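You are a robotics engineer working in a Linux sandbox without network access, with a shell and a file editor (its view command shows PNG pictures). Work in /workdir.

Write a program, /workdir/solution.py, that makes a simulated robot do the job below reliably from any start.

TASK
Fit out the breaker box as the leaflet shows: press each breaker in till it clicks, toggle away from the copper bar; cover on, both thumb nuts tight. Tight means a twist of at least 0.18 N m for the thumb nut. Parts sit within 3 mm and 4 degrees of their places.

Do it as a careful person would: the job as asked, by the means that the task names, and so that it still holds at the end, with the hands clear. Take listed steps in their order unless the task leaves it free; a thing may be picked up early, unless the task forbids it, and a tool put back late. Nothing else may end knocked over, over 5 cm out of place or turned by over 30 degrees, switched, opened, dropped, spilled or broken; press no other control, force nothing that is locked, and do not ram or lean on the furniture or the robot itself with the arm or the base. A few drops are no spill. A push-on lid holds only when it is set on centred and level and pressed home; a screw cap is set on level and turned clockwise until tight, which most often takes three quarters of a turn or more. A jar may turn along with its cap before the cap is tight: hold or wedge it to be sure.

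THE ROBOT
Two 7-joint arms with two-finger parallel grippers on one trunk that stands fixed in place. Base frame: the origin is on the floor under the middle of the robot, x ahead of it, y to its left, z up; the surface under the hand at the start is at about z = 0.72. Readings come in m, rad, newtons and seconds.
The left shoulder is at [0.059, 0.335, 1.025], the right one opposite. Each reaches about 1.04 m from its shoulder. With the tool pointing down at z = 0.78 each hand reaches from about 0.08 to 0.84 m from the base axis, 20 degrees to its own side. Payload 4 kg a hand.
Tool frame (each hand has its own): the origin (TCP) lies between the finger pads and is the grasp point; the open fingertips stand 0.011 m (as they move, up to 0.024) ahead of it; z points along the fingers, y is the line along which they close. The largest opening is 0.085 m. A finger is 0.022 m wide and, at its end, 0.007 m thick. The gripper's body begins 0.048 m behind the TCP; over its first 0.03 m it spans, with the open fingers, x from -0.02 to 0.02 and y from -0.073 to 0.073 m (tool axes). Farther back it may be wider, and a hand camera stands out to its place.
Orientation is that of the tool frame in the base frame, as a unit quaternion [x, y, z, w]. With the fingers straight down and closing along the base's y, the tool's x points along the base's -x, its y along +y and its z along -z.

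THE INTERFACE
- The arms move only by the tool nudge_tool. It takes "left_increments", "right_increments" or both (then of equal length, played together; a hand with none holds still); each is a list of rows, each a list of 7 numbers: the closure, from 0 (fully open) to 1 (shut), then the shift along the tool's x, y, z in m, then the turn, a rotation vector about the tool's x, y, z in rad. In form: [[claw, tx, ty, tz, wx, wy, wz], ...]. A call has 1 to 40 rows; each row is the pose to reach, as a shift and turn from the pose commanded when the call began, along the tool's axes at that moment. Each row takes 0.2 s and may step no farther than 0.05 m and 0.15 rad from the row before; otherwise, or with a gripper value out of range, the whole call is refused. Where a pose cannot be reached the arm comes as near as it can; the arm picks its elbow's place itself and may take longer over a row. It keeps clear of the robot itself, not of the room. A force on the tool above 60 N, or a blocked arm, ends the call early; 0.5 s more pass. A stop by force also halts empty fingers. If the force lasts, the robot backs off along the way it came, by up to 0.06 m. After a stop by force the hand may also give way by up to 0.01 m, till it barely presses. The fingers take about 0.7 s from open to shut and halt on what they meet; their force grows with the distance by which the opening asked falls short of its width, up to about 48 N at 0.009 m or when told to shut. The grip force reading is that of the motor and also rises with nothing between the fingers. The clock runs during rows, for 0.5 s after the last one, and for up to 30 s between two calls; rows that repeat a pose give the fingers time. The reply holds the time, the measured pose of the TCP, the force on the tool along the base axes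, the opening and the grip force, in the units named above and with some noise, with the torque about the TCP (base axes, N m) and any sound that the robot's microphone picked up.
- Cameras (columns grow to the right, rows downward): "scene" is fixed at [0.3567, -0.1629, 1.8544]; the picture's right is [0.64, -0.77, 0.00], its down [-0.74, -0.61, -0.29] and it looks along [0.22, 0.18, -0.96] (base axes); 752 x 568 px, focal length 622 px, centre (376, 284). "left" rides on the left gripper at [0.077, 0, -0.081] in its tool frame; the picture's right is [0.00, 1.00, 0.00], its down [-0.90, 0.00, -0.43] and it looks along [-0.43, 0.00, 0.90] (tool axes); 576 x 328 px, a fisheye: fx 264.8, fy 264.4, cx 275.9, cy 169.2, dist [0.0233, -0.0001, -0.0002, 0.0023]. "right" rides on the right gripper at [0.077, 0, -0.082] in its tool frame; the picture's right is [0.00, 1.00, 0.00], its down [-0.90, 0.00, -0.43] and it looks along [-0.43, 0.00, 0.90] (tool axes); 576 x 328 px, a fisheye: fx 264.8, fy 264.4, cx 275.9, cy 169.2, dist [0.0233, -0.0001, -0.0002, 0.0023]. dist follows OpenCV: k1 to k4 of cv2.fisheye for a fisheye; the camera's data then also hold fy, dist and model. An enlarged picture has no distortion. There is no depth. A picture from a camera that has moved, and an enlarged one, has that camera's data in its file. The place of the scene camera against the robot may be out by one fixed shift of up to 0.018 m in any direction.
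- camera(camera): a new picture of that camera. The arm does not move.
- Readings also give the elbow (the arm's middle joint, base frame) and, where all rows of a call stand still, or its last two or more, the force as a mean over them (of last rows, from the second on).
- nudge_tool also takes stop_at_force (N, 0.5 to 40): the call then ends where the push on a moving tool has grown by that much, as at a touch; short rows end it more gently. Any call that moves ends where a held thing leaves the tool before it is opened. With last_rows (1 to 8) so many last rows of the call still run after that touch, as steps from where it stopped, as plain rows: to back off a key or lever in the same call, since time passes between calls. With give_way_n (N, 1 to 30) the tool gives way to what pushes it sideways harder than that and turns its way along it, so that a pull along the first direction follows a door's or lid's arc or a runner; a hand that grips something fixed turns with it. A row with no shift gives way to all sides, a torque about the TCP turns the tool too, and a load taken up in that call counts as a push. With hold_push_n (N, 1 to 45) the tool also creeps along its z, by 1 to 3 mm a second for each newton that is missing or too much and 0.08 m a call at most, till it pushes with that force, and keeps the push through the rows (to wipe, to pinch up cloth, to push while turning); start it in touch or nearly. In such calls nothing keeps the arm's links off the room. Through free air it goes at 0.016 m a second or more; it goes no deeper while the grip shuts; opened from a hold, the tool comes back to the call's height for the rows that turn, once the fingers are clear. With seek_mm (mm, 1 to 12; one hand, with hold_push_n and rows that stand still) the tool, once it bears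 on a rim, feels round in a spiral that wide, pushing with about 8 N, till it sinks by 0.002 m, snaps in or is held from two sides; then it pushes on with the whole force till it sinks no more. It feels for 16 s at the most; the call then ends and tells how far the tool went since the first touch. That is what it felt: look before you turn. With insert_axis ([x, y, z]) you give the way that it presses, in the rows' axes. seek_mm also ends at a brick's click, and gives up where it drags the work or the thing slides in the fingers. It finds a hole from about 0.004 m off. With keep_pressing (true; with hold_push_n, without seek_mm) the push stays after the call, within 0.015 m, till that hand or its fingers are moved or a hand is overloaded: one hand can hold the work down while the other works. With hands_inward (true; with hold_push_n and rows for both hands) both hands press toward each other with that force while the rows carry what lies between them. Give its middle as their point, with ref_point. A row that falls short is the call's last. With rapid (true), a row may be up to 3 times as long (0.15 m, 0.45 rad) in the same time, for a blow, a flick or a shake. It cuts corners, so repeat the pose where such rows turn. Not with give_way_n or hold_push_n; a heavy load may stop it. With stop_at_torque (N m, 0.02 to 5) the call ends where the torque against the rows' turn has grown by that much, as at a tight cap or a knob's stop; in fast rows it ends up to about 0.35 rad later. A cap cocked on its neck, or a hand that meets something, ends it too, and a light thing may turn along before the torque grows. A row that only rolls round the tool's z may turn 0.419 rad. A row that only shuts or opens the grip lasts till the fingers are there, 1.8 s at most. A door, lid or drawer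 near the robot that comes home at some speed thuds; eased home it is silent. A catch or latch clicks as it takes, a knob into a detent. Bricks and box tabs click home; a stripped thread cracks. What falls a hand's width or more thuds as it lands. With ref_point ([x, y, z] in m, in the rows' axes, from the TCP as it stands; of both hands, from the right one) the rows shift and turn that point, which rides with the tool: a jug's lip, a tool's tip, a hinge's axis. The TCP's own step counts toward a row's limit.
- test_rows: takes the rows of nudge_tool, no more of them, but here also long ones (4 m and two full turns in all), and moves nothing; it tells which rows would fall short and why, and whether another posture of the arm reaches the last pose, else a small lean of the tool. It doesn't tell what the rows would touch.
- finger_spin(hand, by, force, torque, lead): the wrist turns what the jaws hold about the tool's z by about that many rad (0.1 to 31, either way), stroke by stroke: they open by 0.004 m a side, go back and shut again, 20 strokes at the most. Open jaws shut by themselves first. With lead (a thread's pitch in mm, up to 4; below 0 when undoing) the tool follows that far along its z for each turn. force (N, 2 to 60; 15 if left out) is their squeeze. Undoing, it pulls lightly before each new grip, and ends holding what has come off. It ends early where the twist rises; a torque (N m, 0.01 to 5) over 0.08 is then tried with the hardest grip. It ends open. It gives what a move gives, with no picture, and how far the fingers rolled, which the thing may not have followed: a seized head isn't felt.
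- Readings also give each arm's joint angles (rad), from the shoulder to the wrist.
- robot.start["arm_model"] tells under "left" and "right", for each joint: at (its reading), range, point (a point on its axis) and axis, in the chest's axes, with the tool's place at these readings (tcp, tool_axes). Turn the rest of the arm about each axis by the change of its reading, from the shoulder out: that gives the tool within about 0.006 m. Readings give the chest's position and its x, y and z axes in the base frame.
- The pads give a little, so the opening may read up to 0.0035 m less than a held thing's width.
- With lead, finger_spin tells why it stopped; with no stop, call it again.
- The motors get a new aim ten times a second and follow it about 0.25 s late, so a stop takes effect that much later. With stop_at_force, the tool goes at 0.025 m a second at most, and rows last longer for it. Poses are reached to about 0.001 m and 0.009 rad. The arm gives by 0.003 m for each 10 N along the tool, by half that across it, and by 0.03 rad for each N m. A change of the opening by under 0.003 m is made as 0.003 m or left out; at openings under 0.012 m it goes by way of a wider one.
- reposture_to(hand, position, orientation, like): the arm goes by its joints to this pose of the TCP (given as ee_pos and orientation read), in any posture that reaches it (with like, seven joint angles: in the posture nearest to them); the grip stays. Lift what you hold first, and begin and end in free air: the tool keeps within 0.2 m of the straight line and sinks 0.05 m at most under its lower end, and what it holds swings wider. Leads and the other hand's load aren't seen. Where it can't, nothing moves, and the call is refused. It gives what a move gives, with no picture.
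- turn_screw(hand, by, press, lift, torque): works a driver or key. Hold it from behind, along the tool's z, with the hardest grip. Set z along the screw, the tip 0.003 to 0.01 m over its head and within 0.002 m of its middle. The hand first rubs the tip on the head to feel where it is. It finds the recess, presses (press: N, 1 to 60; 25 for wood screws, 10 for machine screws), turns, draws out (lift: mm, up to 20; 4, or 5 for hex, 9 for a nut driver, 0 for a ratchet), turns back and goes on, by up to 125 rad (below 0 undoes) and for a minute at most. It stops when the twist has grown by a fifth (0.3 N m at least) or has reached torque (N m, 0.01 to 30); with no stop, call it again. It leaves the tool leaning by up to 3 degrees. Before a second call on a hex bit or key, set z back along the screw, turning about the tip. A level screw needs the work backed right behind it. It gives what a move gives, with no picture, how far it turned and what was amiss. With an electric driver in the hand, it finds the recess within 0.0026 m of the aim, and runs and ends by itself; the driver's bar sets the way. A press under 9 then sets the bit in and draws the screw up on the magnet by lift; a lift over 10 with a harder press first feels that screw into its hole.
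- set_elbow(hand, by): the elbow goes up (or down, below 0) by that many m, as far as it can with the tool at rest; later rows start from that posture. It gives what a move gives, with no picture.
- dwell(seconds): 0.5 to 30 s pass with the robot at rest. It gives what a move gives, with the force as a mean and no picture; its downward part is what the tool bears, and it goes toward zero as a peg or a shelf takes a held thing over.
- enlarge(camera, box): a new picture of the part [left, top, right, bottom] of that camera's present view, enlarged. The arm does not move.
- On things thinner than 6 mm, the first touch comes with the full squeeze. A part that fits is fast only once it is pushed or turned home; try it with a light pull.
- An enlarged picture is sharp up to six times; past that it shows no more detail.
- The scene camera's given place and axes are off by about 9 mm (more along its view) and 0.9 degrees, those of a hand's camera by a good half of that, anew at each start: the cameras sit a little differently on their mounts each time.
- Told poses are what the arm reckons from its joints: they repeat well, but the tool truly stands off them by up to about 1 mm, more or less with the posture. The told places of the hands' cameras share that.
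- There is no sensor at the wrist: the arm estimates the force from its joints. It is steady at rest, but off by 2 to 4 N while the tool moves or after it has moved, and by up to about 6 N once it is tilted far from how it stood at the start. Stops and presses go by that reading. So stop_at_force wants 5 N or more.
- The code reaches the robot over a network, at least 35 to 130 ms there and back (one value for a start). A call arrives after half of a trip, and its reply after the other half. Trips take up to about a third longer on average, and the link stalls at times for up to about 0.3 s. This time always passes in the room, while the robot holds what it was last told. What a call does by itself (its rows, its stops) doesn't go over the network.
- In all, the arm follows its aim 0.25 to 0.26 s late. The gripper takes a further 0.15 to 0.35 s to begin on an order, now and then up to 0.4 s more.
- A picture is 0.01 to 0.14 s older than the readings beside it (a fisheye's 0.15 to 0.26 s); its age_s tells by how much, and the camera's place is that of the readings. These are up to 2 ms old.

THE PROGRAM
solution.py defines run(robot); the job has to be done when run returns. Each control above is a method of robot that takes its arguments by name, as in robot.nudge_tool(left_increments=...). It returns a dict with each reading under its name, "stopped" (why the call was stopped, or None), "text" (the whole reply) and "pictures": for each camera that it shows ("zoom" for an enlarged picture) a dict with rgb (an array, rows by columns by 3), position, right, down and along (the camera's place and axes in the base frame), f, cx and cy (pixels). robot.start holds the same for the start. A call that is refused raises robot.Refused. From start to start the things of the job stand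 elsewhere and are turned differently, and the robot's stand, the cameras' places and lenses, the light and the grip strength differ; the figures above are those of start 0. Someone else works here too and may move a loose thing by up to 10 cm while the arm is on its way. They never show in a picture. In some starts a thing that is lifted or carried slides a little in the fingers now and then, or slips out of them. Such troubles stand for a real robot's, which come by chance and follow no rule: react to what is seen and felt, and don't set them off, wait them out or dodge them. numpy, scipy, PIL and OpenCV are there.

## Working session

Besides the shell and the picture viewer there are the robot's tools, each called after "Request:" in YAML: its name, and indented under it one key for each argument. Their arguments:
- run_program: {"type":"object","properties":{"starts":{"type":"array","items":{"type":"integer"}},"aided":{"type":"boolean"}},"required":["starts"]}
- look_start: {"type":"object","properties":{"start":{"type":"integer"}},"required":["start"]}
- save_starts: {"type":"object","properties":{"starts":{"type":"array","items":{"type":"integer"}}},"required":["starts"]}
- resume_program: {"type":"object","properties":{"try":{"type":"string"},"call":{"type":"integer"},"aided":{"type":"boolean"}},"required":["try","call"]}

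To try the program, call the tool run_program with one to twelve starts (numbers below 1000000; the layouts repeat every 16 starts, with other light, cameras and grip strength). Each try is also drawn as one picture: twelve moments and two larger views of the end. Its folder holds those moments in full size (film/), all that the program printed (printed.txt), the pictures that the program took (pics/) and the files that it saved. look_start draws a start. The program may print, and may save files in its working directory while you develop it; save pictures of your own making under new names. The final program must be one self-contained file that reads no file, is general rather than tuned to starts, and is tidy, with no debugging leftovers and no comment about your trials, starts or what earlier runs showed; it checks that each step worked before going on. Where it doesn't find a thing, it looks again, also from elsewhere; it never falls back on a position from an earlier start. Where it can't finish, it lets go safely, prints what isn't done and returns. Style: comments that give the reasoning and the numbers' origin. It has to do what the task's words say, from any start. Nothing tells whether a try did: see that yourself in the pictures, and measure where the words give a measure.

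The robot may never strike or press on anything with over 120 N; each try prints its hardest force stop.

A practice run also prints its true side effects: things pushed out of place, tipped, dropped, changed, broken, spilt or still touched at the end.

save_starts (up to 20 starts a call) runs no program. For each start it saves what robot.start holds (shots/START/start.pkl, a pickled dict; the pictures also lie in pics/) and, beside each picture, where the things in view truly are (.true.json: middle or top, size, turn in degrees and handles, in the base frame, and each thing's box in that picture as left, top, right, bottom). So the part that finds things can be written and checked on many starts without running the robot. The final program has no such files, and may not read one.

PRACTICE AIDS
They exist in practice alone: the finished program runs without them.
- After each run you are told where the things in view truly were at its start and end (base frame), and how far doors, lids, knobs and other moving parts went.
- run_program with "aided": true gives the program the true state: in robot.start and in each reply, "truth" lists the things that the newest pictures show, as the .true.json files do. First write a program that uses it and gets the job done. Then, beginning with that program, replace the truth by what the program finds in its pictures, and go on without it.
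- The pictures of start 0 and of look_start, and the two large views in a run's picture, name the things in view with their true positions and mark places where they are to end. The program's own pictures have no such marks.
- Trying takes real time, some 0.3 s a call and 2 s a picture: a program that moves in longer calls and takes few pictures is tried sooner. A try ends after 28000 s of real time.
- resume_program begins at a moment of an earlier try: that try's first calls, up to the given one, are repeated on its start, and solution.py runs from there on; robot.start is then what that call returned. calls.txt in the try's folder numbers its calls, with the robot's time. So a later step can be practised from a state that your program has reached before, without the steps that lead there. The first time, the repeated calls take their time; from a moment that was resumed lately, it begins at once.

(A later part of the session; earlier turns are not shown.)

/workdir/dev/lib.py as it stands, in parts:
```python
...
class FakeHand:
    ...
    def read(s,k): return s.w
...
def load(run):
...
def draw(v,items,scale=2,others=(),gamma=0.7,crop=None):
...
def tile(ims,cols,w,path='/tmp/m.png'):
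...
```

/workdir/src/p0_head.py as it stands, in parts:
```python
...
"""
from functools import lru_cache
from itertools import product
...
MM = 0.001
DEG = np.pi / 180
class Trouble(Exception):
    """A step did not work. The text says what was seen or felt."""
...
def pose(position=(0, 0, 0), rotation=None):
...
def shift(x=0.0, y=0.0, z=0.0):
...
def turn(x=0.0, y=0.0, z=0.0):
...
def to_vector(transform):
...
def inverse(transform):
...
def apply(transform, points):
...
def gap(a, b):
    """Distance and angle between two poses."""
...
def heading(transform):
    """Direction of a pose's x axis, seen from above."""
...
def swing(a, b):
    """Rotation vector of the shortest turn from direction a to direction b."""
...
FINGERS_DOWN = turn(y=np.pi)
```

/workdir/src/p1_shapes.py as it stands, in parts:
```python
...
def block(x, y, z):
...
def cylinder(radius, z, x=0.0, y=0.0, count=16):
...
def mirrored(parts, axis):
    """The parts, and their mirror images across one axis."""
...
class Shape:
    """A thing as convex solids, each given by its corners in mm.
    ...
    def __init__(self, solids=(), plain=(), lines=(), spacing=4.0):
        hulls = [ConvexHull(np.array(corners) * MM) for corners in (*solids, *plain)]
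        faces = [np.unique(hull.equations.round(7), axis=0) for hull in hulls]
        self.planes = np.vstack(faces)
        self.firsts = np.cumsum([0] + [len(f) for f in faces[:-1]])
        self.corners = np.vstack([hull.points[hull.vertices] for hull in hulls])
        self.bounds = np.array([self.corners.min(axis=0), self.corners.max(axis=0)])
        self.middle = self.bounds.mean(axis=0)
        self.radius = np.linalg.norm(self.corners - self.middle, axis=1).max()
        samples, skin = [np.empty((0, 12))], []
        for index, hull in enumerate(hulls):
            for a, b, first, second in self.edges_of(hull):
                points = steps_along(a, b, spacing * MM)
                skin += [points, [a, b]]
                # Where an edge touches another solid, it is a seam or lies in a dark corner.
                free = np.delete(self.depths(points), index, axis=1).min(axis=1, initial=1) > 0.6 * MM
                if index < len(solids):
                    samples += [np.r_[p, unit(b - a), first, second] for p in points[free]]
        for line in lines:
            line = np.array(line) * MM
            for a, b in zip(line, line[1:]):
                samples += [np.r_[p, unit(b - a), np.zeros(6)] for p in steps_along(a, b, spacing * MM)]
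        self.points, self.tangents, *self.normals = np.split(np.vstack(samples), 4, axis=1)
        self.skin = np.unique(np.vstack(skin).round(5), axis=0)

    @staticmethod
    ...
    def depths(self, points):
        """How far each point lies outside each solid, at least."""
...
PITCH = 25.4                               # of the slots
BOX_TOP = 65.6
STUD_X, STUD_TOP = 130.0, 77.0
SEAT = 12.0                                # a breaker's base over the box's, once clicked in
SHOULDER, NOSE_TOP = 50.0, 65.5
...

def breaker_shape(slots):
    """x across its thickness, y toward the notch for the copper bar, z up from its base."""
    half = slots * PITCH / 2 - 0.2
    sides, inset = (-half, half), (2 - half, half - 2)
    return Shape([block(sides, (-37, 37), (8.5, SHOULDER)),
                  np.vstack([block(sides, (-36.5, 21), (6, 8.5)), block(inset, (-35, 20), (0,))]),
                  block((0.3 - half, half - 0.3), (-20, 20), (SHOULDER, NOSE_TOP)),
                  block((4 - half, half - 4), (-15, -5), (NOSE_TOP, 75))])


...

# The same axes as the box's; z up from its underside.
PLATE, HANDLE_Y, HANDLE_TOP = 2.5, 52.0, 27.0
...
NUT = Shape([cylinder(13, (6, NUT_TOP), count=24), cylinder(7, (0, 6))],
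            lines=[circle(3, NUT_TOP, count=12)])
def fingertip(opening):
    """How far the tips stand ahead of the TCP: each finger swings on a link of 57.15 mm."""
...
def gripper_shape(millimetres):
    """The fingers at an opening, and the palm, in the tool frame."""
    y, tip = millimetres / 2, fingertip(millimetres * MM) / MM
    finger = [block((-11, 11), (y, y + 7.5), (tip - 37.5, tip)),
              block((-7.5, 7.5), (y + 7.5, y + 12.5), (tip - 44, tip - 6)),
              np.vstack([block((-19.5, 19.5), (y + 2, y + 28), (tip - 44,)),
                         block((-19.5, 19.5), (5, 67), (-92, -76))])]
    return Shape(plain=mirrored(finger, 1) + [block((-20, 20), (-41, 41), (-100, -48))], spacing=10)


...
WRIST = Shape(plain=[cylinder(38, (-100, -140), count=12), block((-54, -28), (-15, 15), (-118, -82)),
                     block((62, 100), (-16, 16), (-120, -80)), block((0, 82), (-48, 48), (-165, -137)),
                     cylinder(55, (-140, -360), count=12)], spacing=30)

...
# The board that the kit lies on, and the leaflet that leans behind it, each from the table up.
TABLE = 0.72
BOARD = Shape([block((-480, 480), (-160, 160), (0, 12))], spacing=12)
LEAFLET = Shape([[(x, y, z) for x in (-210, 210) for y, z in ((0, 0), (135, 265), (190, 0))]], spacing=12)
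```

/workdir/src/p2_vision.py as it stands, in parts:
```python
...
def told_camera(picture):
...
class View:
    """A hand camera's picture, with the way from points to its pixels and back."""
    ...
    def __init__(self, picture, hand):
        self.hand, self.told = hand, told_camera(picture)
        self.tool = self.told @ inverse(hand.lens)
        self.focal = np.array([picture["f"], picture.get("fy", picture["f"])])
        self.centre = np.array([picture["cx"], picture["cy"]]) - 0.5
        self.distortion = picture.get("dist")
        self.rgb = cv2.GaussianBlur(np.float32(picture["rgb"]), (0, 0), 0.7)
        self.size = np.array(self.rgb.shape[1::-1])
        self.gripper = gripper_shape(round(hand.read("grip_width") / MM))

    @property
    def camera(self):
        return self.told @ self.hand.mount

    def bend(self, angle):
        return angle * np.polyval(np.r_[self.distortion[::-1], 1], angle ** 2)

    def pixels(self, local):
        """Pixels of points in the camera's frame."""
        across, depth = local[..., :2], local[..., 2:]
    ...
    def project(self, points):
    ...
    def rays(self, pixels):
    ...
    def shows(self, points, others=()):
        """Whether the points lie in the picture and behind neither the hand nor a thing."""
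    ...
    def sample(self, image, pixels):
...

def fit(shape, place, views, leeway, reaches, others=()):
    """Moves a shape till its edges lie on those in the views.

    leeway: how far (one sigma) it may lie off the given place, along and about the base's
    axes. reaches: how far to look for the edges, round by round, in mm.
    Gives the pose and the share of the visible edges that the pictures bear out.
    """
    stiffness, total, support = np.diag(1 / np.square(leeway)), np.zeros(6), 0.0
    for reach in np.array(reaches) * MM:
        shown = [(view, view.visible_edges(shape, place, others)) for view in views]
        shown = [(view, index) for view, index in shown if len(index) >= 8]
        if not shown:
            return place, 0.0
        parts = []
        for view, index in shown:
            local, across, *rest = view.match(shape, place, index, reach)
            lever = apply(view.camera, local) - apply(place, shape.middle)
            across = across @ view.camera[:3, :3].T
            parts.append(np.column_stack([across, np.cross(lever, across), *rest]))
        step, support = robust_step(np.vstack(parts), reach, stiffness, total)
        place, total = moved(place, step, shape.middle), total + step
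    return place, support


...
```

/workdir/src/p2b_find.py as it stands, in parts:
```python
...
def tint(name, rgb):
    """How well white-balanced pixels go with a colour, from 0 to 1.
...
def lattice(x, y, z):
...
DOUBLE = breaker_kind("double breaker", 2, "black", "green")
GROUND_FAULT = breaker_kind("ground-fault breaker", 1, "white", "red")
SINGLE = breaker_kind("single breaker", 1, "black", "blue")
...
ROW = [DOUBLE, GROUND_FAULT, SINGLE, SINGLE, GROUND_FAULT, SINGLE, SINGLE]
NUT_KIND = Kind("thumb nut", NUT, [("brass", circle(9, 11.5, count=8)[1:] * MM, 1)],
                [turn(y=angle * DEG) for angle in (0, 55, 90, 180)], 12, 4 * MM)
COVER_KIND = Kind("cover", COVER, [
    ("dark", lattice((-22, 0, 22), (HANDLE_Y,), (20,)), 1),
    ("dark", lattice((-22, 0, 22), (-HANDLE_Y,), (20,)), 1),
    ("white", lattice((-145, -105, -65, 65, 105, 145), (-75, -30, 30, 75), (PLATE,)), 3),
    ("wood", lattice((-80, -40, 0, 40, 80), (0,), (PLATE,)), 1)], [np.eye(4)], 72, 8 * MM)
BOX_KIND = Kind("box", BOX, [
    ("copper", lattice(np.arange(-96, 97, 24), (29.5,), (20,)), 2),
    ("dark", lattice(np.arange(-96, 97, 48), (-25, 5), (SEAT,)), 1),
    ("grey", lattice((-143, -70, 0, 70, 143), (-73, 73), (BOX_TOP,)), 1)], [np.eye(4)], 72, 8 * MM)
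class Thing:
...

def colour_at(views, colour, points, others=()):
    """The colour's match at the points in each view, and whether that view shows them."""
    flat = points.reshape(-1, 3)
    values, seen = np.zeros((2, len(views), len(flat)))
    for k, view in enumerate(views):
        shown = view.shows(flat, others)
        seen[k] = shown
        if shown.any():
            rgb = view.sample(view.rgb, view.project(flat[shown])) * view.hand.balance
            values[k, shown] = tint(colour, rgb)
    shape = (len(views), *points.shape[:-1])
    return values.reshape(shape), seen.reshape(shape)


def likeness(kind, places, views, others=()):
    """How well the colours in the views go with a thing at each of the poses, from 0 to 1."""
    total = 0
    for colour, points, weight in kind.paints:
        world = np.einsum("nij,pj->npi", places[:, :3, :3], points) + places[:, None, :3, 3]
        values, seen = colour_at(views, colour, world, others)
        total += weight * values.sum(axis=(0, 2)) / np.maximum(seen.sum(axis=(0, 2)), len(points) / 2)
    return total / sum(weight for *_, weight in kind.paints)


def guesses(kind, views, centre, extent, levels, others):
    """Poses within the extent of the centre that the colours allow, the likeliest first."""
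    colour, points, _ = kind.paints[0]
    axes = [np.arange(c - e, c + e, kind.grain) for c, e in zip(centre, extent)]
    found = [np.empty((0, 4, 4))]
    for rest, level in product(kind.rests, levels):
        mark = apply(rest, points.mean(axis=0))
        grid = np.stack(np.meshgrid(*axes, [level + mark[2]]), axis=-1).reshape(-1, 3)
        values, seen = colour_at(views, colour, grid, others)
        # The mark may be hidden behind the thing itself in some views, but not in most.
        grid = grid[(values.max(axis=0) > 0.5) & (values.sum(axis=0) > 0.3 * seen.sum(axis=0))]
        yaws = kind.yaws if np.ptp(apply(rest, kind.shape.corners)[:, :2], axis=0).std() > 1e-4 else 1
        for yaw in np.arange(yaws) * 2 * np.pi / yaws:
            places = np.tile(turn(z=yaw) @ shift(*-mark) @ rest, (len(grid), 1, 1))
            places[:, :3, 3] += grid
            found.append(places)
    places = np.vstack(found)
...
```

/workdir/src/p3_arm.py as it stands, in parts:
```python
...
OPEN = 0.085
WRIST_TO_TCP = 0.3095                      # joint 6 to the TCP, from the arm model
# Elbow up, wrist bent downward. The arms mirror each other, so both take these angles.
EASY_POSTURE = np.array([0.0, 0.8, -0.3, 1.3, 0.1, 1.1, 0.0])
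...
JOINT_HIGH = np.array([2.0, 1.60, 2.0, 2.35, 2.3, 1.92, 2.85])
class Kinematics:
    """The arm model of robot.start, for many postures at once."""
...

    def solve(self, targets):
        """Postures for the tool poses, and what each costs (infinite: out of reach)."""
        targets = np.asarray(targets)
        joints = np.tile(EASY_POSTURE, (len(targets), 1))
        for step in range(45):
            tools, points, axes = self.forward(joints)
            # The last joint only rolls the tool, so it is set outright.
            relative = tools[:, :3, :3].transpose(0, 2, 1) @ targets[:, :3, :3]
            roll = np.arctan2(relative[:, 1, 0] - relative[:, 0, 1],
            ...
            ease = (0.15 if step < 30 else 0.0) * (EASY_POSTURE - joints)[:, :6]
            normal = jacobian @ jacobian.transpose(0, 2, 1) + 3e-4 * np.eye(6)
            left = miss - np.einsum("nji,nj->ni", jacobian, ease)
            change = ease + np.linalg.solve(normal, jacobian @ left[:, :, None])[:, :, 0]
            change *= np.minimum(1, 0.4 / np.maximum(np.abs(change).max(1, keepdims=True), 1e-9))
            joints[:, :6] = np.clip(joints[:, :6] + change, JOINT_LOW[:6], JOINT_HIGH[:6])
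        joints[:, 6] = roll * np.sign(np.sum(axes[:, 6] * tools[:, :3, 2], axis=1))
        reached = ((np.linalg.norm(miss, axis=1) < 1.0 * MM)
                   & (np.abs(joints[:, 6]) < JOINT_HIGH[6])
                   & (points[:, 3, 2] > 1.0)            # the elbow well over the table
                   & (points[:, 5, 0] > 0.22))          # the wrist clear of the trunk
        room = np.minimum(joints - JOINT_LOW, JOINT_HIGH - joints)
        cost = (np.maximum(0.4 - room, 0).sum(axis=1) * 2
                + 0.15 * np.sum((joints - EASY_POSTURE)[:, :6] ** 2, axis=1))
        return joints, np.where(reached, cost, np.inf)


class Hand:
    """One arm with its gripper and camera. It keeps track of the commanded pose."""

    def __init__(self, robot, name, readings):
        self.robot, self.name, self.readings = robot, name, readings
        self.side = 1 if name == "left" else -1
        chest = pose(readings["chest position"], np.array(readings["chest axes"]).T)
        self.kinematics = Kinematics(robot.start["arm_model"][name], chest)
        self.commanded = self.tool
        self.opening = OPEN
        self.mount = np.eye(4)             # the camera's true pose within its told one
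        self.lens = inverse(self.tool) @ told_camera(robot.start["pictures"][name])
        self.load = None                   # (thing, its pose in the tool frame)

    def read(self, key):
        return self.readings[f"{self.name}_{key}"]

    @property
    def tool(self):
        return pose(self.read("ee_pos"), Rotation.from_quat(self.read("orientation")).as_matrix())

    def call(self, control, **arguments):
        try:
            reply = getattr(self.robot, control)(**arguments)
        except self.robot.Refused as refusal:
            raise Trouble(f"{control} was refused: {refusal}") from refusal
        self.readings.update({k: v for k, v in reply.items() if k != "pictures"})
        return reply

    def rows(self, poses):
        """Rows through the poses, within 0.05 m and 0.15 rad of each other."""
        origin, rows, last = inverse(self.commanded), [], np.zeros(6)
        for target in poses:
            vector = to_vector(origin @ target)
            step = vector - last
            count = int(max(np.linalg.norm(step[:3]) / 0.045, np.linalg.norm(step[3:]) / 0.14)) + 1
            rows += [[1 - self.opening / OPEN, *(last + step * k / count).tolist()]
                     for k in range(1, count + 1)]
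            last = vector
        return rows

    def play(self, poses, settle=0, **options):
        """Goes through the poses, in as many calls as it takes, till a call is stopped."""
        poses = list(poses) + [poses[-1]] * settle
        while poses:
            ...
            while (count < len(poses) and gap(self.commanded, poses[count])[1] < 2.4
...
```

```bash
cd /workdir; python3 - <<'E'
p='/workdir/src/p2b_find.py'; s=open(p).read()
a=s.index('def colour_at')
s=s[:a]+'''def colour_at(views, colour, points, others=()):
    """The colour's match at the points in each view, and whether that view shows them."""
    flat = points.reshape(-1, 3)
    values, seen = np.zeros((2, len(views), len(flat)), np.float32)
    for k, view in enumerate(views):
        if colour not in view.tints:
            view.tints[colour] = tint(colour, view.rgb * view.hand.balance)
        column, row = np.clip(np.rint(view.project(flat)).astype(int), 0, view.size - 1).T
        seen[k] = view.unblocked[row, column] & (view.shows(flat, others) if others else True)
        values[k] = view.tints[colour][row, column] * seen[k]
    shape = (len(views), *points.shape[:-1])
    return values.reshape(shape), seen.reshape(shape)


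def likeness(kind, places, views, others=()):
    """How well the colours in the views go with a thing at each of the poses, from 0 to 1."""
    total = 0
    for colour, points, weight in kind.paints:
        world = points @ places[:, :3, :3].transpose(0, 2, 1) + places[:, None, :3, 3]
        values, seen = colour_at(views, colour, world, others)
        total += weight * values.sum(axis=(0, 2)) / np.maximum(seen.sum(axis=(0, 2)), len(points) / 2)
    return total / sum(weight for *_, weight in kind.paints)


def guesses(kind, views, centre, extent, levels, others):
    """Poses within the extent of the centre that the colours allow, the likeliest first."""
    colour, points, _ = kind.paints[0]
    axes = [np.arange(c - e, c + e, kind.grain) for c, e in zip(centre, extent)]
    found, scores = [np.empty((0, 4, 4))], [[]]
    for rest, level in product(kind.rests, levels):
        mark = apply(rest, points.mean(axis=0))
        grid = np.stack(np.meshgrid(*axes, [level + mark[2]]), axis=-1).reshape(-1, 3)
        grid = grid[colour_at(views, colour, grid)[0].max(axis=0) > 0.5]
        values, seen = colour_at(views, colour, grid, others)
        # The mark may be hidden behind the thing itself in some views, but not in most.
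        grid = grid[values.sum(axis=0) > 0.3 * np.maximum(seen.sum(axis=0), 1)]
        if len(grid) == 0:
            continue
        round_from_above = kind.shape is NUT and abs(rest[2, 2]) > 0.99
        for yaw in np.linspace(0, 2 * np.pi, 1 if round_from_above else kind.yaws, endpoint=False):
            places = np.tile(turn(z=yaw) @ shift(*-mark) @ rest, (len(grid), 1, 1))
            places[:, :3, 3] += grid
            found.append(places)
            scores.append(likeness(kind, places, views))
    scores = np.concatenate(scores)
    order = np.argsort(-scores)
    return np.vstack(found)[order[scores[order] > 0.55]]


# How far a guess may be off. What lies over the board's edge leans by up to 20 degrees.
ROUGH = [8 * MM] * 3 + [15 * DEG] * 3
ROUGH_LEVEL = [15 * MM, 15 * MM, 6 * MM, 0.1 * DEG, 0.1 * DEG, 10 * DEG]


def merit(kind, place, views, leeway, reaches, others):
    """Fits a pose, and rates it by edges and colours together."""
    place, support = fit(kind.shape, place, views, leeway, reaches, others)
    return support * likeness(kind, place[None], views, others)[0], place


def find(kind, views, centre, extent, others=(), levels=(TABLE + 7 * MM,), most=1):
    """The things of a kind that the views show near the centre, as (merit, thing)."""
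    places = guesses(kind, views, centre[:2], extent, levels, others)
    leeway = ROUGH if len(kind.rests) > 1 else ROUGH_LEVEL
    mark, results = kind.paints[0][1].mean(axis=0), []
    for _ in range(most + 4):
        if len(places) == 0:
            break
        # Take the guesses round the best one's mark, and of those each way of lying once.
        marks = places[:, :3, :3] @ mark + places[:, :3, 3]
        near = np.linalg.norm((marks - marks[0])[:, :2], axis=1) < 16 * MM
        group, places, tries = places[near], places[~near], []
        while len(group) and len(tries) < 12:
            tries.append(group[0])
            group = group[np.sum(group[:, :3, :3] * group[0, :3, :3], axis=(1, 2)) < 1 + 2 * np.cos(20 * DEG)]
        middle = apply(tries[0], kind.shape.middle)
        useful = sorted((view for view in views if view.shows(middle[None], others)[0]),
                        key=lambda view: np.linalg.norm(view.camera[:3, 3] - middle))[:3] or views[-1:]
        rated = [merit(kind, place, useful, leeway, (9, 6, 4, 2.5), others) for place in tries]
        rated = [merit(kind, place, useful, leeway, (4, 3, 2, 1.5, 1.5), others)
                 for _, place in sorted(rated, key=lambda pair: -pair[0])[:3]]
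        value, place = max(rated, key=lambda pair: pair[0])
        results.append((value, Thing(kind, place)))
    kept = []
    for value, thing in sorted(results, key=lambda pair: -pair[0]):
        rivals = [*others, *(other for _, other in kept)]
        if value > 0.3 and not any(overlap(thing, other) for other in rivals):
            kept.append((value, thing))
    return kept[:most]


def overlap(a, b):
    """Whether two things would take up the same room."""
    inner = a.shape.middle + 0.6 * (a.shape.skin - a.shape.middle)
    return np.mean(b.shape.depths(apply(inverse(b.pose) @ a.pose, inner)).min(axis=1) < 0) > 0.05
'''
open(p,'w').write(s)
p='/workdir/src/p2_vision.py'; s=open(p).read()
s=s.replace('''        self.gripper = gripper_shape(round(hand.read("grip_width") / MM))
''','''        self.gripper = gripper_shape(round(hand.read("grip_width") / MM))
        self.tints = {}

    @cached_property
    def unblocked(self):
        """The pixels that show the room, and neither the hand nor the picture's rim."""
        grid = np.stack(np.meshgrid(*(np.linspace(0, n - 1, n // 4) for n in self.size)), axis=-1)
        free = self.shows(self.camera[:3, 3] + 0.3 * self.rays(grid.reshape(-1, 2)))
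        free = np.uint8(free.reshape(grid.shape[:2]))
        return cv2.resize(free, self.size, interpolation=cv2.INTER_NEAREST) > 0
''')
open(p,'w').write(s)
p='/workdir/src/p0_head.py'; s=open(p).read()
s=s.replace("import lru_cache","import cached_property, lru_cache")
open(p,'w').write(s)
E
cat > /tmp/t7.py <<'E'
exec(open('/workdir/dev/lib.py').read())
M=pickle.load(open('/tmp/mounts.pkl','rb'))
ims=[]
for s in map(int,sys.argv[1:]):
    truth,H,V=load(f'008_start{s}')
    for n,h in H.items():
        h.mount,B=M[s,n]; vs=[v for v in V if v.hand is h and v.tag=='box']
        P=apply(B,lattice((-140,-120,120,140),(-9,9),(66,))); c=np.median(np.vstack([v.sample(v.rgb,v.project(P))[v.shows(P)] for v in vs]),0); h.balance=np.float32(c.mean()/c)
    box=Thing(BOX_KIND,B); leaf=Thing(None,B@shift(0.04,0.21,-.012),LEAFLET)
    vs=[v for v in V if v.tag in('survey',)]; things=[]
    for kind,most in ((BOX_KIND,1),(COVER_KIND,1),(DOUBLE,1),(GROUND_FAULT,2),(SINGLE,4),(NUT_KIND,2)):
        t=time.time(); r=find(kind,vs,B[:2,3]+[.03,0],(.27,.6),[box,leaf] if kind is not BOX_KIND else [],most=most+1,levels=(.735,) if len(kind.rests)==1 else (.727,)); t=time.time()-t
        o=[]
        for val,th in r:
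            tr=min((x for x in truth if kind.name.split()[0] in x['name'] and 'board' not in x['name']),key=lambda x:np.linalg.norm(x['centre']-th.middle))
            o.append(f"{val:.2f}:{np.round((th.middle-tr['centre'])*1e3).astype(int)}{np.degrees(np.arccos(th.pose[2,2]))-tr['tilt']:+.0f}"); things.append(th)
        print(s,kind.name[:6],f'{t:.1f}s',*o)
    ims+= [draw(v,[(t.shape,t.pose) for t in things+[leaf]],2) for v in (V[5],V[12])]
tile(ims[:4],2,780)
E
python3 /tmp/t7.py 0 2 3 5 6
```

```text
0 box 1.0s 0.94:[-1  1 -1]+0 0.66:[-1 18 -1]+0
0 cover 2.9s 0.91:[0 0 0]+0
0 double 1.2s 0.80:[-1 -1  0]+1
0 ground 1.6s 0.78:[ 0 -1  1]+1 0.69:[-2  0  1]-1
0 single 1.9s 0.82:[ 0  0 -2]-1 0.78:[-1  0  0]+2 0.73:[-1  0  0]-0 0.67:[-1 -1 -1]+0
0 thumb  0.3s 0.60:[-1 -1  5]+34
2 box 1.2s 0.82:[ 1  0 -1]+0 0.61:[ 1 17  0]+0
2 cover 3.8s 0.88:[1 0 0]+0
2 double 0.5s
2 ground 2.0s 0.77:[ 2  0 -2]+0 0.75:[ 1 -1  0]+2
2 single 2.0s 0.84:[ 2 -1  0]+0 0.79:[ 2 -2  0]+1 0.74:[ 1 -2  0]+1 0.72:[ 1 -1 -2]+0
2 thumb  0.6s 0.52:[ 0 -1  5]+31 0.46:[-2  0  2]+52
3 box 0.9s 0.89:[ 1  1 -1]+0 0.65:[ 1 17 -1]+0
3 cover 2.6s 0.85:[1 1 0]+0
3 double 0.5s
3 ground 1.3s 0.75:[1 1 0]+1 0.68:[ 1  0 -1]-1
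3 single 2.0s 0.75:[ 1  1 -2]+2 0.73:[0 0 0]+2 0.71:[1 0 0]+1 0.61:[1 0 0]+1
3 thumb  0.3s 0.84:[4 3 6]-34
5 box 1.1s 0.89:[ 0  0 -1]+0 0.60:[  0 -16  -1]+0
5 cover 3.7s 0.86:[0 0 0]+0
5 double 1.1s 0.72:[ 2 -1 -2]+0
5 ground 1.4s 0.72:[-1 -1  0]+1 0.70:[ 1 -1  1]+2
5 single 2.2s 0.79:[ 0 -1  0]-0 0.75:[0 0 0]+0 0.73:[1 0 0]+0 0.71:[1 0 0]+1
5 thumb  0.4s 0.83:[ 3 -1  2]+19 0.73:[-3  1  8]+1
6 box 1.0s 0.91:[ 1  0 -1]+0 0.65:[  1 -14   0]+0
6 cover 3.5s 0.94:[0 0 0]+0
6 double 0.9s 0.52:[ 1 -1 -1]+1
6 ground 1.1s 0.66:[ 1 -1  0]-0 0.63:[0 0 1]+1
6 single 1.7s 0.83:[ 1 -1 -1]+1 0.77:[ 0  0 -1]+1 0.70:[ 1  0 -1]+0 0.63:[ 1 -1 -1]+0
6 thumb  0.5s 0.62:[-3  3  3]+56
```

```bash
cd /workdir; python3 - <<'E'
p='src/p1_shapes.py'; s=open(p).read()
# skin with face samples
s=s.replace('''        samples, skin = [np.empty((0, 12))], []
''','''        self.hulls, self.spacing = hulls, spacing * MM
        samples = [np.empty((0, 12))]
''').replace('''                skin += [points, [a, b]]
''','').replace('''        self.skin = np.unique(np.vstack(skin).round(5), axis=0)
''','''
    @cached_property
    def skin(self):
        """Points all over the surface, the corners among them."""
        points = []
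        for hull in self.hulls:
            for a, b, c in hull.points[hull.simplices]:
                count = int(np.linalg.norm([a - b, b - c, c - a], axis=1).max() / self.spacing) + 1
                i, j = np.array(np.triu_indices(count + 1))[:, :, None] / count
                points.append(a + j * (b - a) + i * (c - b))
        points = np.vstack(points)
        firsts = np.unique(np.rint(points / self.spacing), axis=0, return_index=True)[1]
        return np.vstack([points[firsts], self.corners])
''')
a=s.index('def breaker_shape'); b=s.index('# The same axes as the box')
s=s[:a]+'''def breaker_solids(slots):
    """x across its thickness, y toward the notch for the copper bar, z up from its base."""
    half = slots * PITCH / 2 - 0.2
    sides, inset = (-half, half), (2 - half, half - 2)
    return [block(sides, (-37, 37), (8.5, SHOULDER)),
            np.vstack([block(sides, (-36.5, 21), (6, 8.5)), block(inset, (-35, 20), (0,))]),
            block((0.3 - half, half - 0.3), (-20, 20), (SHOULDER, NOSE_TOP)),
            block((4 - half, half - 4), (-15, -5), (NOSE_TOP, 75))]


def slot_seat(before, slots):
    """Where a breaker sits in the box, with so many of the eight slots taken to its left."""
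    return np.array([(before + slots / 2 - 4) * PITCH, 0.0, SEAT])


def box_shape(widths=()):
    """The box, with breakers of these widths in it.

    x along the slots from left to right, y toward the copper bar, z up from its base.
    """
    taken = sum(widths)
    breakers = [solid + slot_seat(sum(widths[:k]), slots)
                for k, slots in enumerate(widths) for solid in breaker_solids(slots)]
    bar = [block(((taken - 4) * PITCH - 0.2, 101.8), (23.3, 35.9), (SEAT, 19.8))] if taken < 8 else []
    return Shape(mirrored([block((-149.9, 149.9), (77.2, 79.9), (0, BOX_TOP))], 1)
                 + mirrored([block((147.2, 149.9), (-79.9, 79.9), (0, BOX_TOP)),
                             block((116, 147.2), (-13.6, 13.6), (63.3, 65.3))], 0) + bar + breakers,
                 plain=mirrored([block((-104, 104), (38, 43.5), (0, 26))], 1)
                 + mirrored([cylinder(3, (65, STUD_TOP), STUD_X, count=8)], 0)
                 + [block((-150, 150), (-80, 80), (0, 2)), block((-104, 104), (-38, 38), (0, SEAT))],
                 spacing=5)


BOX = box_shape()

'''+s[b:]
s=s.replace("(-100, -48))], spacing=10)","(-100, -48))], spacing=7)").replace("count=12)], spacing=30)","count=12)], spacing=18)")
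s=s.replace("TABLE = 0.72\n","")
open(p,'w').write(s)
p='src/p2b_find.py'; s=open(p).read()
s=s.replace("breaker_shape(slots)","Shape(breaker_solids(slots))")
s=s.replace("def find(kind, views, centre, extent, others=(), levels=(TABLE + 7 * MM,), most=1):","def find(kind, views, centre, extent, levels, others=(), most=1):")
s=s.replace("""def merit(kind, place, views, leeway, reaches, others):
    \"\"\"Fits a pose, and rates it by edges and colours together.\"\"\"
    place, support = fit(kind.shape, place, views, leeway, reaches, others)""","""def merit(kind, place, views, leeway, reaches, others, axes=np.eye(3)):
    \"\"\"Fits a pose, and rates it by edges and colours together.\"\"\"
    place, support = fit(kind.shape, place, views, leeway, reaches, others, axes)""")
open(p,'w').write(s)
p='src/p2_vision.py'; s=open(p).read()
s=s.replace("def fit(shape, place, views, leeway, reaches, others=()):","def fit(shape, place, views, leeway, reaches, others=(), axes=np.eye(3)):")
s=s.replace("""along and about the base's
    axes. reaches""","""along and about the
    axes. reaches""")
s=s.replace("""    stiffness, total, support = np.diag(1 / np.square(leeway)), np.zeros(6), 0.0
""","""    frame = np.kron(np.eye(2), axes)
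    stiffness, total, support = frame @ np.diag(1 / np.square(leeway)) @ frame.T, np.zeros(6), 0.0
""")
open(p,'w').write(s)

p='src/p3_arm.py'; s=open(p).read()
s=s.replace("WRIST_TO_TCP = 0.3095                      # joint 6 to the TCP, from the arm model\n","")
s=s.replace("def solve(self, targets):","def solve(self, targets, any_roll=False):")
s=s.replace("& (np.abs(joints[:, 6]) < JOINT_HIGH[6])","& (any_roll | (np.abs(joints[:, 6]) < JOINT_HIGH[6]))")
a=s.index('class Hand:')
s=s[:a]+'''class Hand:
    """One arm with its gripper and camera. It keeps track of the commanded pose."""

    def __init__(self, robot, name, readings):
        self.robot, self.name, self.readings = robot, name, readings
        self.side = 1 if name == "left" else -1
        chest = pose(readings["chest position"], np.array(readings["chest axes"]).T)
        self.kinematics = Kinematics(robot.start["arm_model"][name], chest)
        self.commanded = self.tool
        self.opening = OPEN
        self.load = None                   # the thing held
        self.hold = np.eye(4)              # its pose in the tool frame
        self.lens = inverse(self.tool) @ told_camera(robot.start["pictures"][name])
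        self.mount = np.eye(4)             # the camera's true pose within its told one
        self.balance = np.ones(3, np.float32)
        self.first_view = View(robot.start["pictures"][name], self)

    def read(self, key):
        return self.readings[f"{self.name}_{key}"]

    @property
    def tool(self):
        return pose(self.read("ee_pos"), Rotation.from_quat(self.read("orientation")).as_matrix())

    def call(self, control, **arguments):
        try:
            reply = getattr(self.robot, control)(**arguments)
        except self.robot.Refused as refusal:
            raise Trouble(f"{control} was refused: {refusal}") from refusal
        self.readings.update({k: v for k, v in reply.items() if k != "pictures"})
        return reply

    def look(self, point=None, radius=1.0):
        """An enlarged picture of what lies within the radius of a point, or of all ahead."""
        fisheye = self.first_view
        local = (0, 0, 1) if point is None else apply(inverse(self.tool @ self.lens @ self.mount), point)
        half = np.clip(fisheye.focal[0] * np.arctan2(radius, np.linalg.norm(local)), 30, 160)
        centre = np.clip(fisheye.pixels(np.array(local, float)), half, fisheye.size - half)
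        box = [int(value) for value in (*(centre - half), *(centre + half))]
        return View(self.call("enlarge", camera=self.name, box=box)["pictures"]["zoom"], self)

    def rows(self, poses, stride=0.045):
        """Rows through the poses, within 0.05 m and 0.15 rad of each other."""
        origin, rows, last = inverse(self.commanded), [], np.zeros(6)
        for target in poses:
            vector = to_vector(origin @ target)
            step = vector - last
            count = int(max(np.linalg.norm(step[:3]) / stride, np.linalg.norm(step[3:]) / 0.14)) + 1
            rows += [[1 - self.opening / OPEN, *(last + step * k / count).tolist()]
                     for k in range(1, count + 1)]
            last = vector
        return rows

    def play(self, poses, settle=0, stride=0.045, **options):
        """Goes through the poses, in as many calls as it takes, till a call is stopped."""
        poses = list(poses) + [poses[-1]] * settle
        while poses:
            count = 1                      # a rotation vector flips at pi: stay under that
            while (count < len(poses) and gap(self.commanded, poses[count])[1] < 2.4
                   and len(self.rows(poses[:count + 1], stride)) <= 40):
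                count += 1
            reply = self.call("nudge_tool", **options,
                              **{f"{self.name}_increments": self.rows(poses[:count], stride)})
            self.commanded, poses = poses[count - 1], poses[count:]
            if reply["stopped"] or not self.is_at(self.commanded, 6 * MM, 3 * DEG):
                self.commanded = self.tool
                break
        return reply

    def is_at(self, target, distance=2.5 * MM, angle=1.5 * DEG):
        return np.all(np.less(gap(target, self.tool), (distance, angle)))

    def set_opening(self, opening):
        """Opens or shuts the fingers where the hand is, and tells their true opening."""
        self.opening = float(np.clip(opening, 0.0, OPEN))
        self.play([self.commanded], settle=2)
        return self.read("grip_width")
'''
open(p,'w').write(s)
E
cat > src/p4_plan.py <<'E'


# ---------------------------------------------------------------------------- planning

class Terrain:
    """The heights of all that stands on the table, in cells of 2 mm."""

    CELL, CORNER, SIZE = 2 * MM, np.array([0.1, -0.9]), (550, 900)
    MARGINS = (1, 3, 6)                    # cells by which the things are taken to be wider

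    def __init__(self, things, table):
        self.heights = np.full(self.SIZE, table, np.float32)
        for thing in things:
            for hull in thing.shape.hulls:
                corners = self.cells(apply(thing.pose, hull.points))
                area = tuple(slice(along.min(), along.max() + 1) for along in corners)
                ground = np.moveaxis(np.mgrid[area], 0, -1) * self.CELL + self.CORNER
                planes = hull.equations @ inverse(thing.pose)
                rise = np.where(np.abs(planes[:, 2]) < 1e-6, 1e-6, planes[:, 2])
                levels = -(ground @ planes[:, :2].T + planes[:, 3]) / rise
                top, bottom = levels[..., rise > 0].min(axis=-1), levels[..., rise < 0].max(axis=-1)
                self.heights[area] = np.maximum(self.heights[area], np.where(top >= bottom, top, 0))
        self.widened = [cv2.dilate(self.heights, cv2.getStructuringElement(cv2.MORPH_ELLIPSE, (2 * m + 1,) * 2))
                        for m in self.MARGINS]

    def cells(self, points):
        index = np.rint((points[..., :2] - self.CORNER) / self.CELL).astype(np.int32)
        return tuple(np.clip(index[..., k], 0, self.SIZE[k] - 1) for k in (0, 1))

    def headroom(self, poses, points):
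        """For each margin and pose, how far the lowest of the points stays over the terrain."""
        result = np.empty((len(self.MARGINS), len(poses)))
        for k, place in enumerate(poses):
            world = apply(place, points)
            cells = self.cells(world)
            result[:, k] = [np.min(world[:, 2] - heights[cells]) for heights in self.widened]
        return result


@lru_cache(maxsize=None)
def hand_points(*openings):
    """Points all over the hand, at each of these openings in mm."""
    return np.vstack([gripper_shape(round(opening)).skin for opening in openings] + [WRIST.skin])


class Grasp:
    """A way to hold a thing: its fingertips' middle in mm, their direction, and the closing axis."""

    def __init__(self, tip, forward, closing, width, cost, play=7.0, final=False):
        forward, closing = np.array(forward, float), np.array(closing, float)
        self.tool = pose(np.array(tip) * MM - fingertip(width * MM) * forward,
                         np.array([np.cross(closing, forward), closing, forward]).T)
        self.width, self.opening = width, min(width + 2 * play, OPEN / MM)
        self.cost, self.final = cost, final


def leaning(angle, toward):
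    """The way that fingers point which come from above, but lean toward a level direction."""
    return -np.sin(angle * DEG) * np.array(toward) - np.cos(angle * DEG) * np.array([0, 0, 1])


def breaker_grasps(slots):
    """A pad is 22 mm wide, and its corners stay 2.5 mm off the shoulders and off the table."""
    half, grasps = slots * PITCH / 2, []
    for flip in (1, -1):
        along = (0, flip, 0)
        # Only the nose, taken straight from above, leaves room for the neighbours in the box.
        grasps += [Grasp((0, 0, SHOULDER + 2), (0, 0, -1), along, 40, 0.0, final=True)]
        for side in (1, -1):
            for angle in (35, 45, 55, 70, 90, 110, 125):
                sin, cos = np.sin(angle * DEG), abs(np.cos(angle * DEG))
                x = side * max(2.5 - half + 11 * cos, -9 * sin)
                forward = leaning(angle, (side, 0, 0))
                grasps += [Grasp((x, 0, 30 + 8 * forward[2]), forward, along, 74, 0.3)]
                if angle <= 90:
                    grasps += [Grasp((x, 0, SHOULDER + 2.5 + 11 * sin), forward, along, 40, 0.5)]
            # From a shoulder to the base or the notch, where both of its ends are blocked.
            for (end, low), lean in product(((-34, 0.0), (35, 8.5)), (-25, 0, 25)):
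                sin, cos = np.sin(lean * DEG), np.cos(lean * DEG)
                if lean * end >= 0:
                    grasps += [Grasp((side * max(2.5 - half + 11 * abs(sin), -9), end, (SHOULDER + low) / 2),
                                     (-side * cos, -sin, 0), (0, 0, flip), SHOULDER - low, 1.5)]
        # Across its thickness, for one that stands on an end.
        for angle in (-90, -45, 0, 45, 90):
            forward = leaning(angle, (0, 1, 0))
            grasps += [Grasp((0, 0, 32) - 2 * forward, forward, (flip, 0, 0), 2 * half, 1.0)]
    return grasps


def nut_grasps():
    """Across the knurled disc, which lies 6 to 17 mm over the hub's end."""
    grasps = []
    for yaw in np.arange(12) * 30 * DEG:
        toward, closing = np.array([np.cos(yaw), np.sin(yaw), 0]), (-np.sin(yaw), np.cos(yaw), 0)
        grasps += [Grasp((0, 0, 7.5), (0, 0, -1), closing, 26, 0.0, final=True)]
        for angle, sign in product((20, 35, 45, 55, 90, 125, 145, 180), (1, -1)):
            forward = leaning(angle, toward)
            height = 11 if angle >= 90 else max(7.5, 2.5 + 11 * np.sin(angle * DEG))
            grasps += [Grasp((0, 0, height) - 2.5 * np.sin(angle * DEG) * toward, forward,
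                             sign * np.array(closing), 26, 0.5)]
    return grasps


GRASPS = {kind: breaker_grasps(kind.slots) for kind in ROW}
GRASPS[NUT_KIND] = nut_grasps()
GRASPS[COVER_KIND] = [Grasp((0, side * HANDLE_Y, PLATE + 3), (0, 0, -1), (0, flip, 0), 12, 0.0, 10, True)
                      for side, flip in product((1, -1), repeat=2)]

ENTRY = shift(z=-25 * MM)                  # the last stretch to a grasp runs along the fingers
HOVER = shift(z=55 * MM)                   # and the one before it straight down


def grasp_costs(hands, terrain, tools, points, free=False):
    """What it costs each hand to come to each tool pose; infinite where it can't.

    With free, the room at these poses is known to be enough and isn't checked.
    """
    costs = np.full((len(hands), len(tools)), np.inf)
    index = np.flatnonzero(tools[:, 2, 2] < -np.cos(63 * DEG))
    crowding = np.zeros(len(tools))
    for stage in () if free else (np.eye(4), shift(z=-12 * MM), ENTRY):
        room = terrain.headroom(tools[index] @ stage, points)
        tight = (room[1] < 0.5 * MM) * 1.5 + (room[2] < 0) * 0.4 + (room[0] < 1.5 * MM) * 0.5
        crowding[index] = np.maximum(crowding[index], tight)
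        index = index[room[0] > 0.3 * MM]
    if len(index):
        for k, hand in enumerate(hands):
            low = hand.kinematics.solve(tools[index])[1]
            high = hand.kinematics.solve(HOVER @ tools[index] @ ENTRY)[1]
            costs[k, index] = np.maximum(low, high) + crowding[index]
    return costs


class Plan:
    """The cheapest ways to get a thing to its goal, by way of resting places if need be.

    places[0] is the goal. value[p] is what it costs to go on from place p, and
    onward[h, g] what it costs once hand h holds the thing by grasp g.
    """

    REGRASP = 4.0                          # the cost of setting a thing down and taking it anew

    def __init__(self, hands, terrain, kind, goal, rests):
        self.hands, self.grasps = hands, GRASPS[kind]
        self.places = np.array([goal, *rests])
        costs = np.concatenate([self.costs(terrain, self.places[:1], goal=True),
                                self.costs(terrain, self.places[1:])], axis=2)
        self.value = np.r_[0, np.full(len(rests), np.inf)]
        for _ in range(4):
            self.onward = np.min(costs + self.value, axis=2)
            self.value[1:] = self.REGRASP + np.min(costs + self.onward[:, :, None], axis=(0, 1))[1:]

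    def costs(self, terrain, places, goal=False):
        """By hand, grasp and place."""
        costs = np.full((len(self.hands), len(self.grasps), len(places)), np.inf)
        for size in {(grasp.width, grasp.opening) for grasp in self.grasps}:
            group = [k for k, grasp in enumerate(self.grasps)
                     if (grasp.width, grasp.opening) == size and (grasp.final or not goal)]
            if group:
                tools = np.concatenate([places @ self.grasps[k].tool for k in group])
                found = grasp_costs(self.hands, terrain, tools, hand_points(*size), goal)
                costs[:, group] = found.reshape(len(self.hands), len(group), len(places))
        return costs + np.array([grasp.cost for grasp in self.grasps])[:, None] / 2


def ways_between(start, end):
    """Straight ways from one tool pose to another, turning either way round the upright."""
    def lean(tool):
        return turn(*swing((0, 0, -1), tool[:3, 2]))

    first, last = (heading(inverse(lean(tool)) @ tool @ FINGERS_DOWN) for tool in (start, end))
    least = (last - first + np.pi) % (2 * np.pi) - np.pi
    for yaw in (least, least - np.copysign(2 * np.pi, least)):
        count = int(max(gap(start, end)[0] / 0.03, (abs(yaw) + gap(lean(start), lean(end))[1]) / 0.13)) + 1
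        way = []
        for share in np.linspace(0, 1, count + 1):
            blend = (1 - share) * start + share * end
            way.append(shift(*blend[:3, 3]) @ lean(blend) @ turn(z=first + share * yaw) @ FINGERS_DOWN)
        yield np.array(way)


def lifted(way, terrain, points):
    """The way raised till it passes 25 mm over everything, with slopes of 1 in 1."""
    need = way[:, 2, 3] + np.maximum(25 * MM - terrain.headroom(way, points)[-1], 0)
    steps = np.arange(len(way))
    raised = way.copy()
    raised[:, 2, 3] = np.max(need - 0.025 * np.maximum(np.abs(steps - steps[:, None]) - 1, 0), axis=1)
    return raised


def can_follow(hand, way):
    """Whether the arm reaches all of a way, and its last joint gets round without meeting its end."""
    joints, costs = hand.kinematics.solve(way, any_roll=True)
    roll, now = np.unwrap(joints[:, 6]), hand.read("joint angles")[6]
    roll += 2 * np.pi * np.round((now - roll[0]) / (2 * np.pi))
    limit = max(JOINT_HIGH[6], abs(roll[0])) + 0.1
    return (np.isfinite(costs[2:-2]).all() and np.abs(np.diff(roll)).max() < 1
            and np.abs(roll).max() < limit and abs(roll[-1]) < np.pi)
E
cat > dev/lib_head.txt <<'E'
E
sed -i "s/'p2b_find.py'))/'p2b_find.py','p3_arm.py','p4_plan.py'))/" dev/lib.py
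python3 - <<'E'
exec(open('/workdir/dev/lib.py').read())
print(len(hand_points(40,54)),len(WRIST.skin),{k.name:len(g) for k,g in GRASPS.items()})
for kind in (SINGLE,DOUBLE,NUT_KIND,COVER_KIND):
    worst=[]
    for g in GRASPS[kind]:
        pts=np.vstack([apply(g.tool@shift(z=-d),hand_points(g.opening)) for d in (0,.01,.025)]+[apply(g.tool,hand_points(g.width+5))])
        worst.append(kind.shape.depths(pts).min()*1e3)
    print(kind.name,np.round(worst[:42],1))
E
```

```text
2820 560 {'double breaker': 76, 'ground-fault breaker': 76, 'single breaker': 76, 'thumb nut': 204, 'cover': 4}
single breaker [2.5 2.5 2.5 2.5 2.5 2.5 2.5 2.5 2.5 2.5 2.5 2.5 2.5 2.5 2.5 2.2 2.2 2.5 2.5 2.5 2.5 2.5 2.5 2.5 2.5 2.5 2.5 2.5 2.5 2.5 2.5 2.2 2.2 2.5 2.5 2.5 2.5 2.5 2.5 2.5 2.5 2.5]
double breaker [2.5 2.5 2.5 2.5 2.5 2.5 2.5 2.5 2.5 2.5 2.5 2.5 2.5 2.5 2.5 2.2 2.2 2.5 2.5 2.5 2.5 2.5 2.5 2.5 2.5 2.5 2.5 2.5 2.5 2.5 2.5 2.2 2.2 2.8 2.8 2.8 2.8 2.8 2.5 2.5 2.5 2.5]
thumb nut [2.7 2.7 2.6 2.8 2.5 2.7 2.5 2.6 2.6 2.8 2.8 2.6 2.6 2.5 2.8 2.7 2.7 2.7 2.7 2.6 2.8 2.5 2.7 2.5 2.6 2.6 2.8 2.8 2.6 2.6 2.5 2.8 2.7 2.7 2.7 2.7 2.6 2.8 2.5 2.7 2.5 2.6]
cover [2.5 2.5 2.5 2.5]
```

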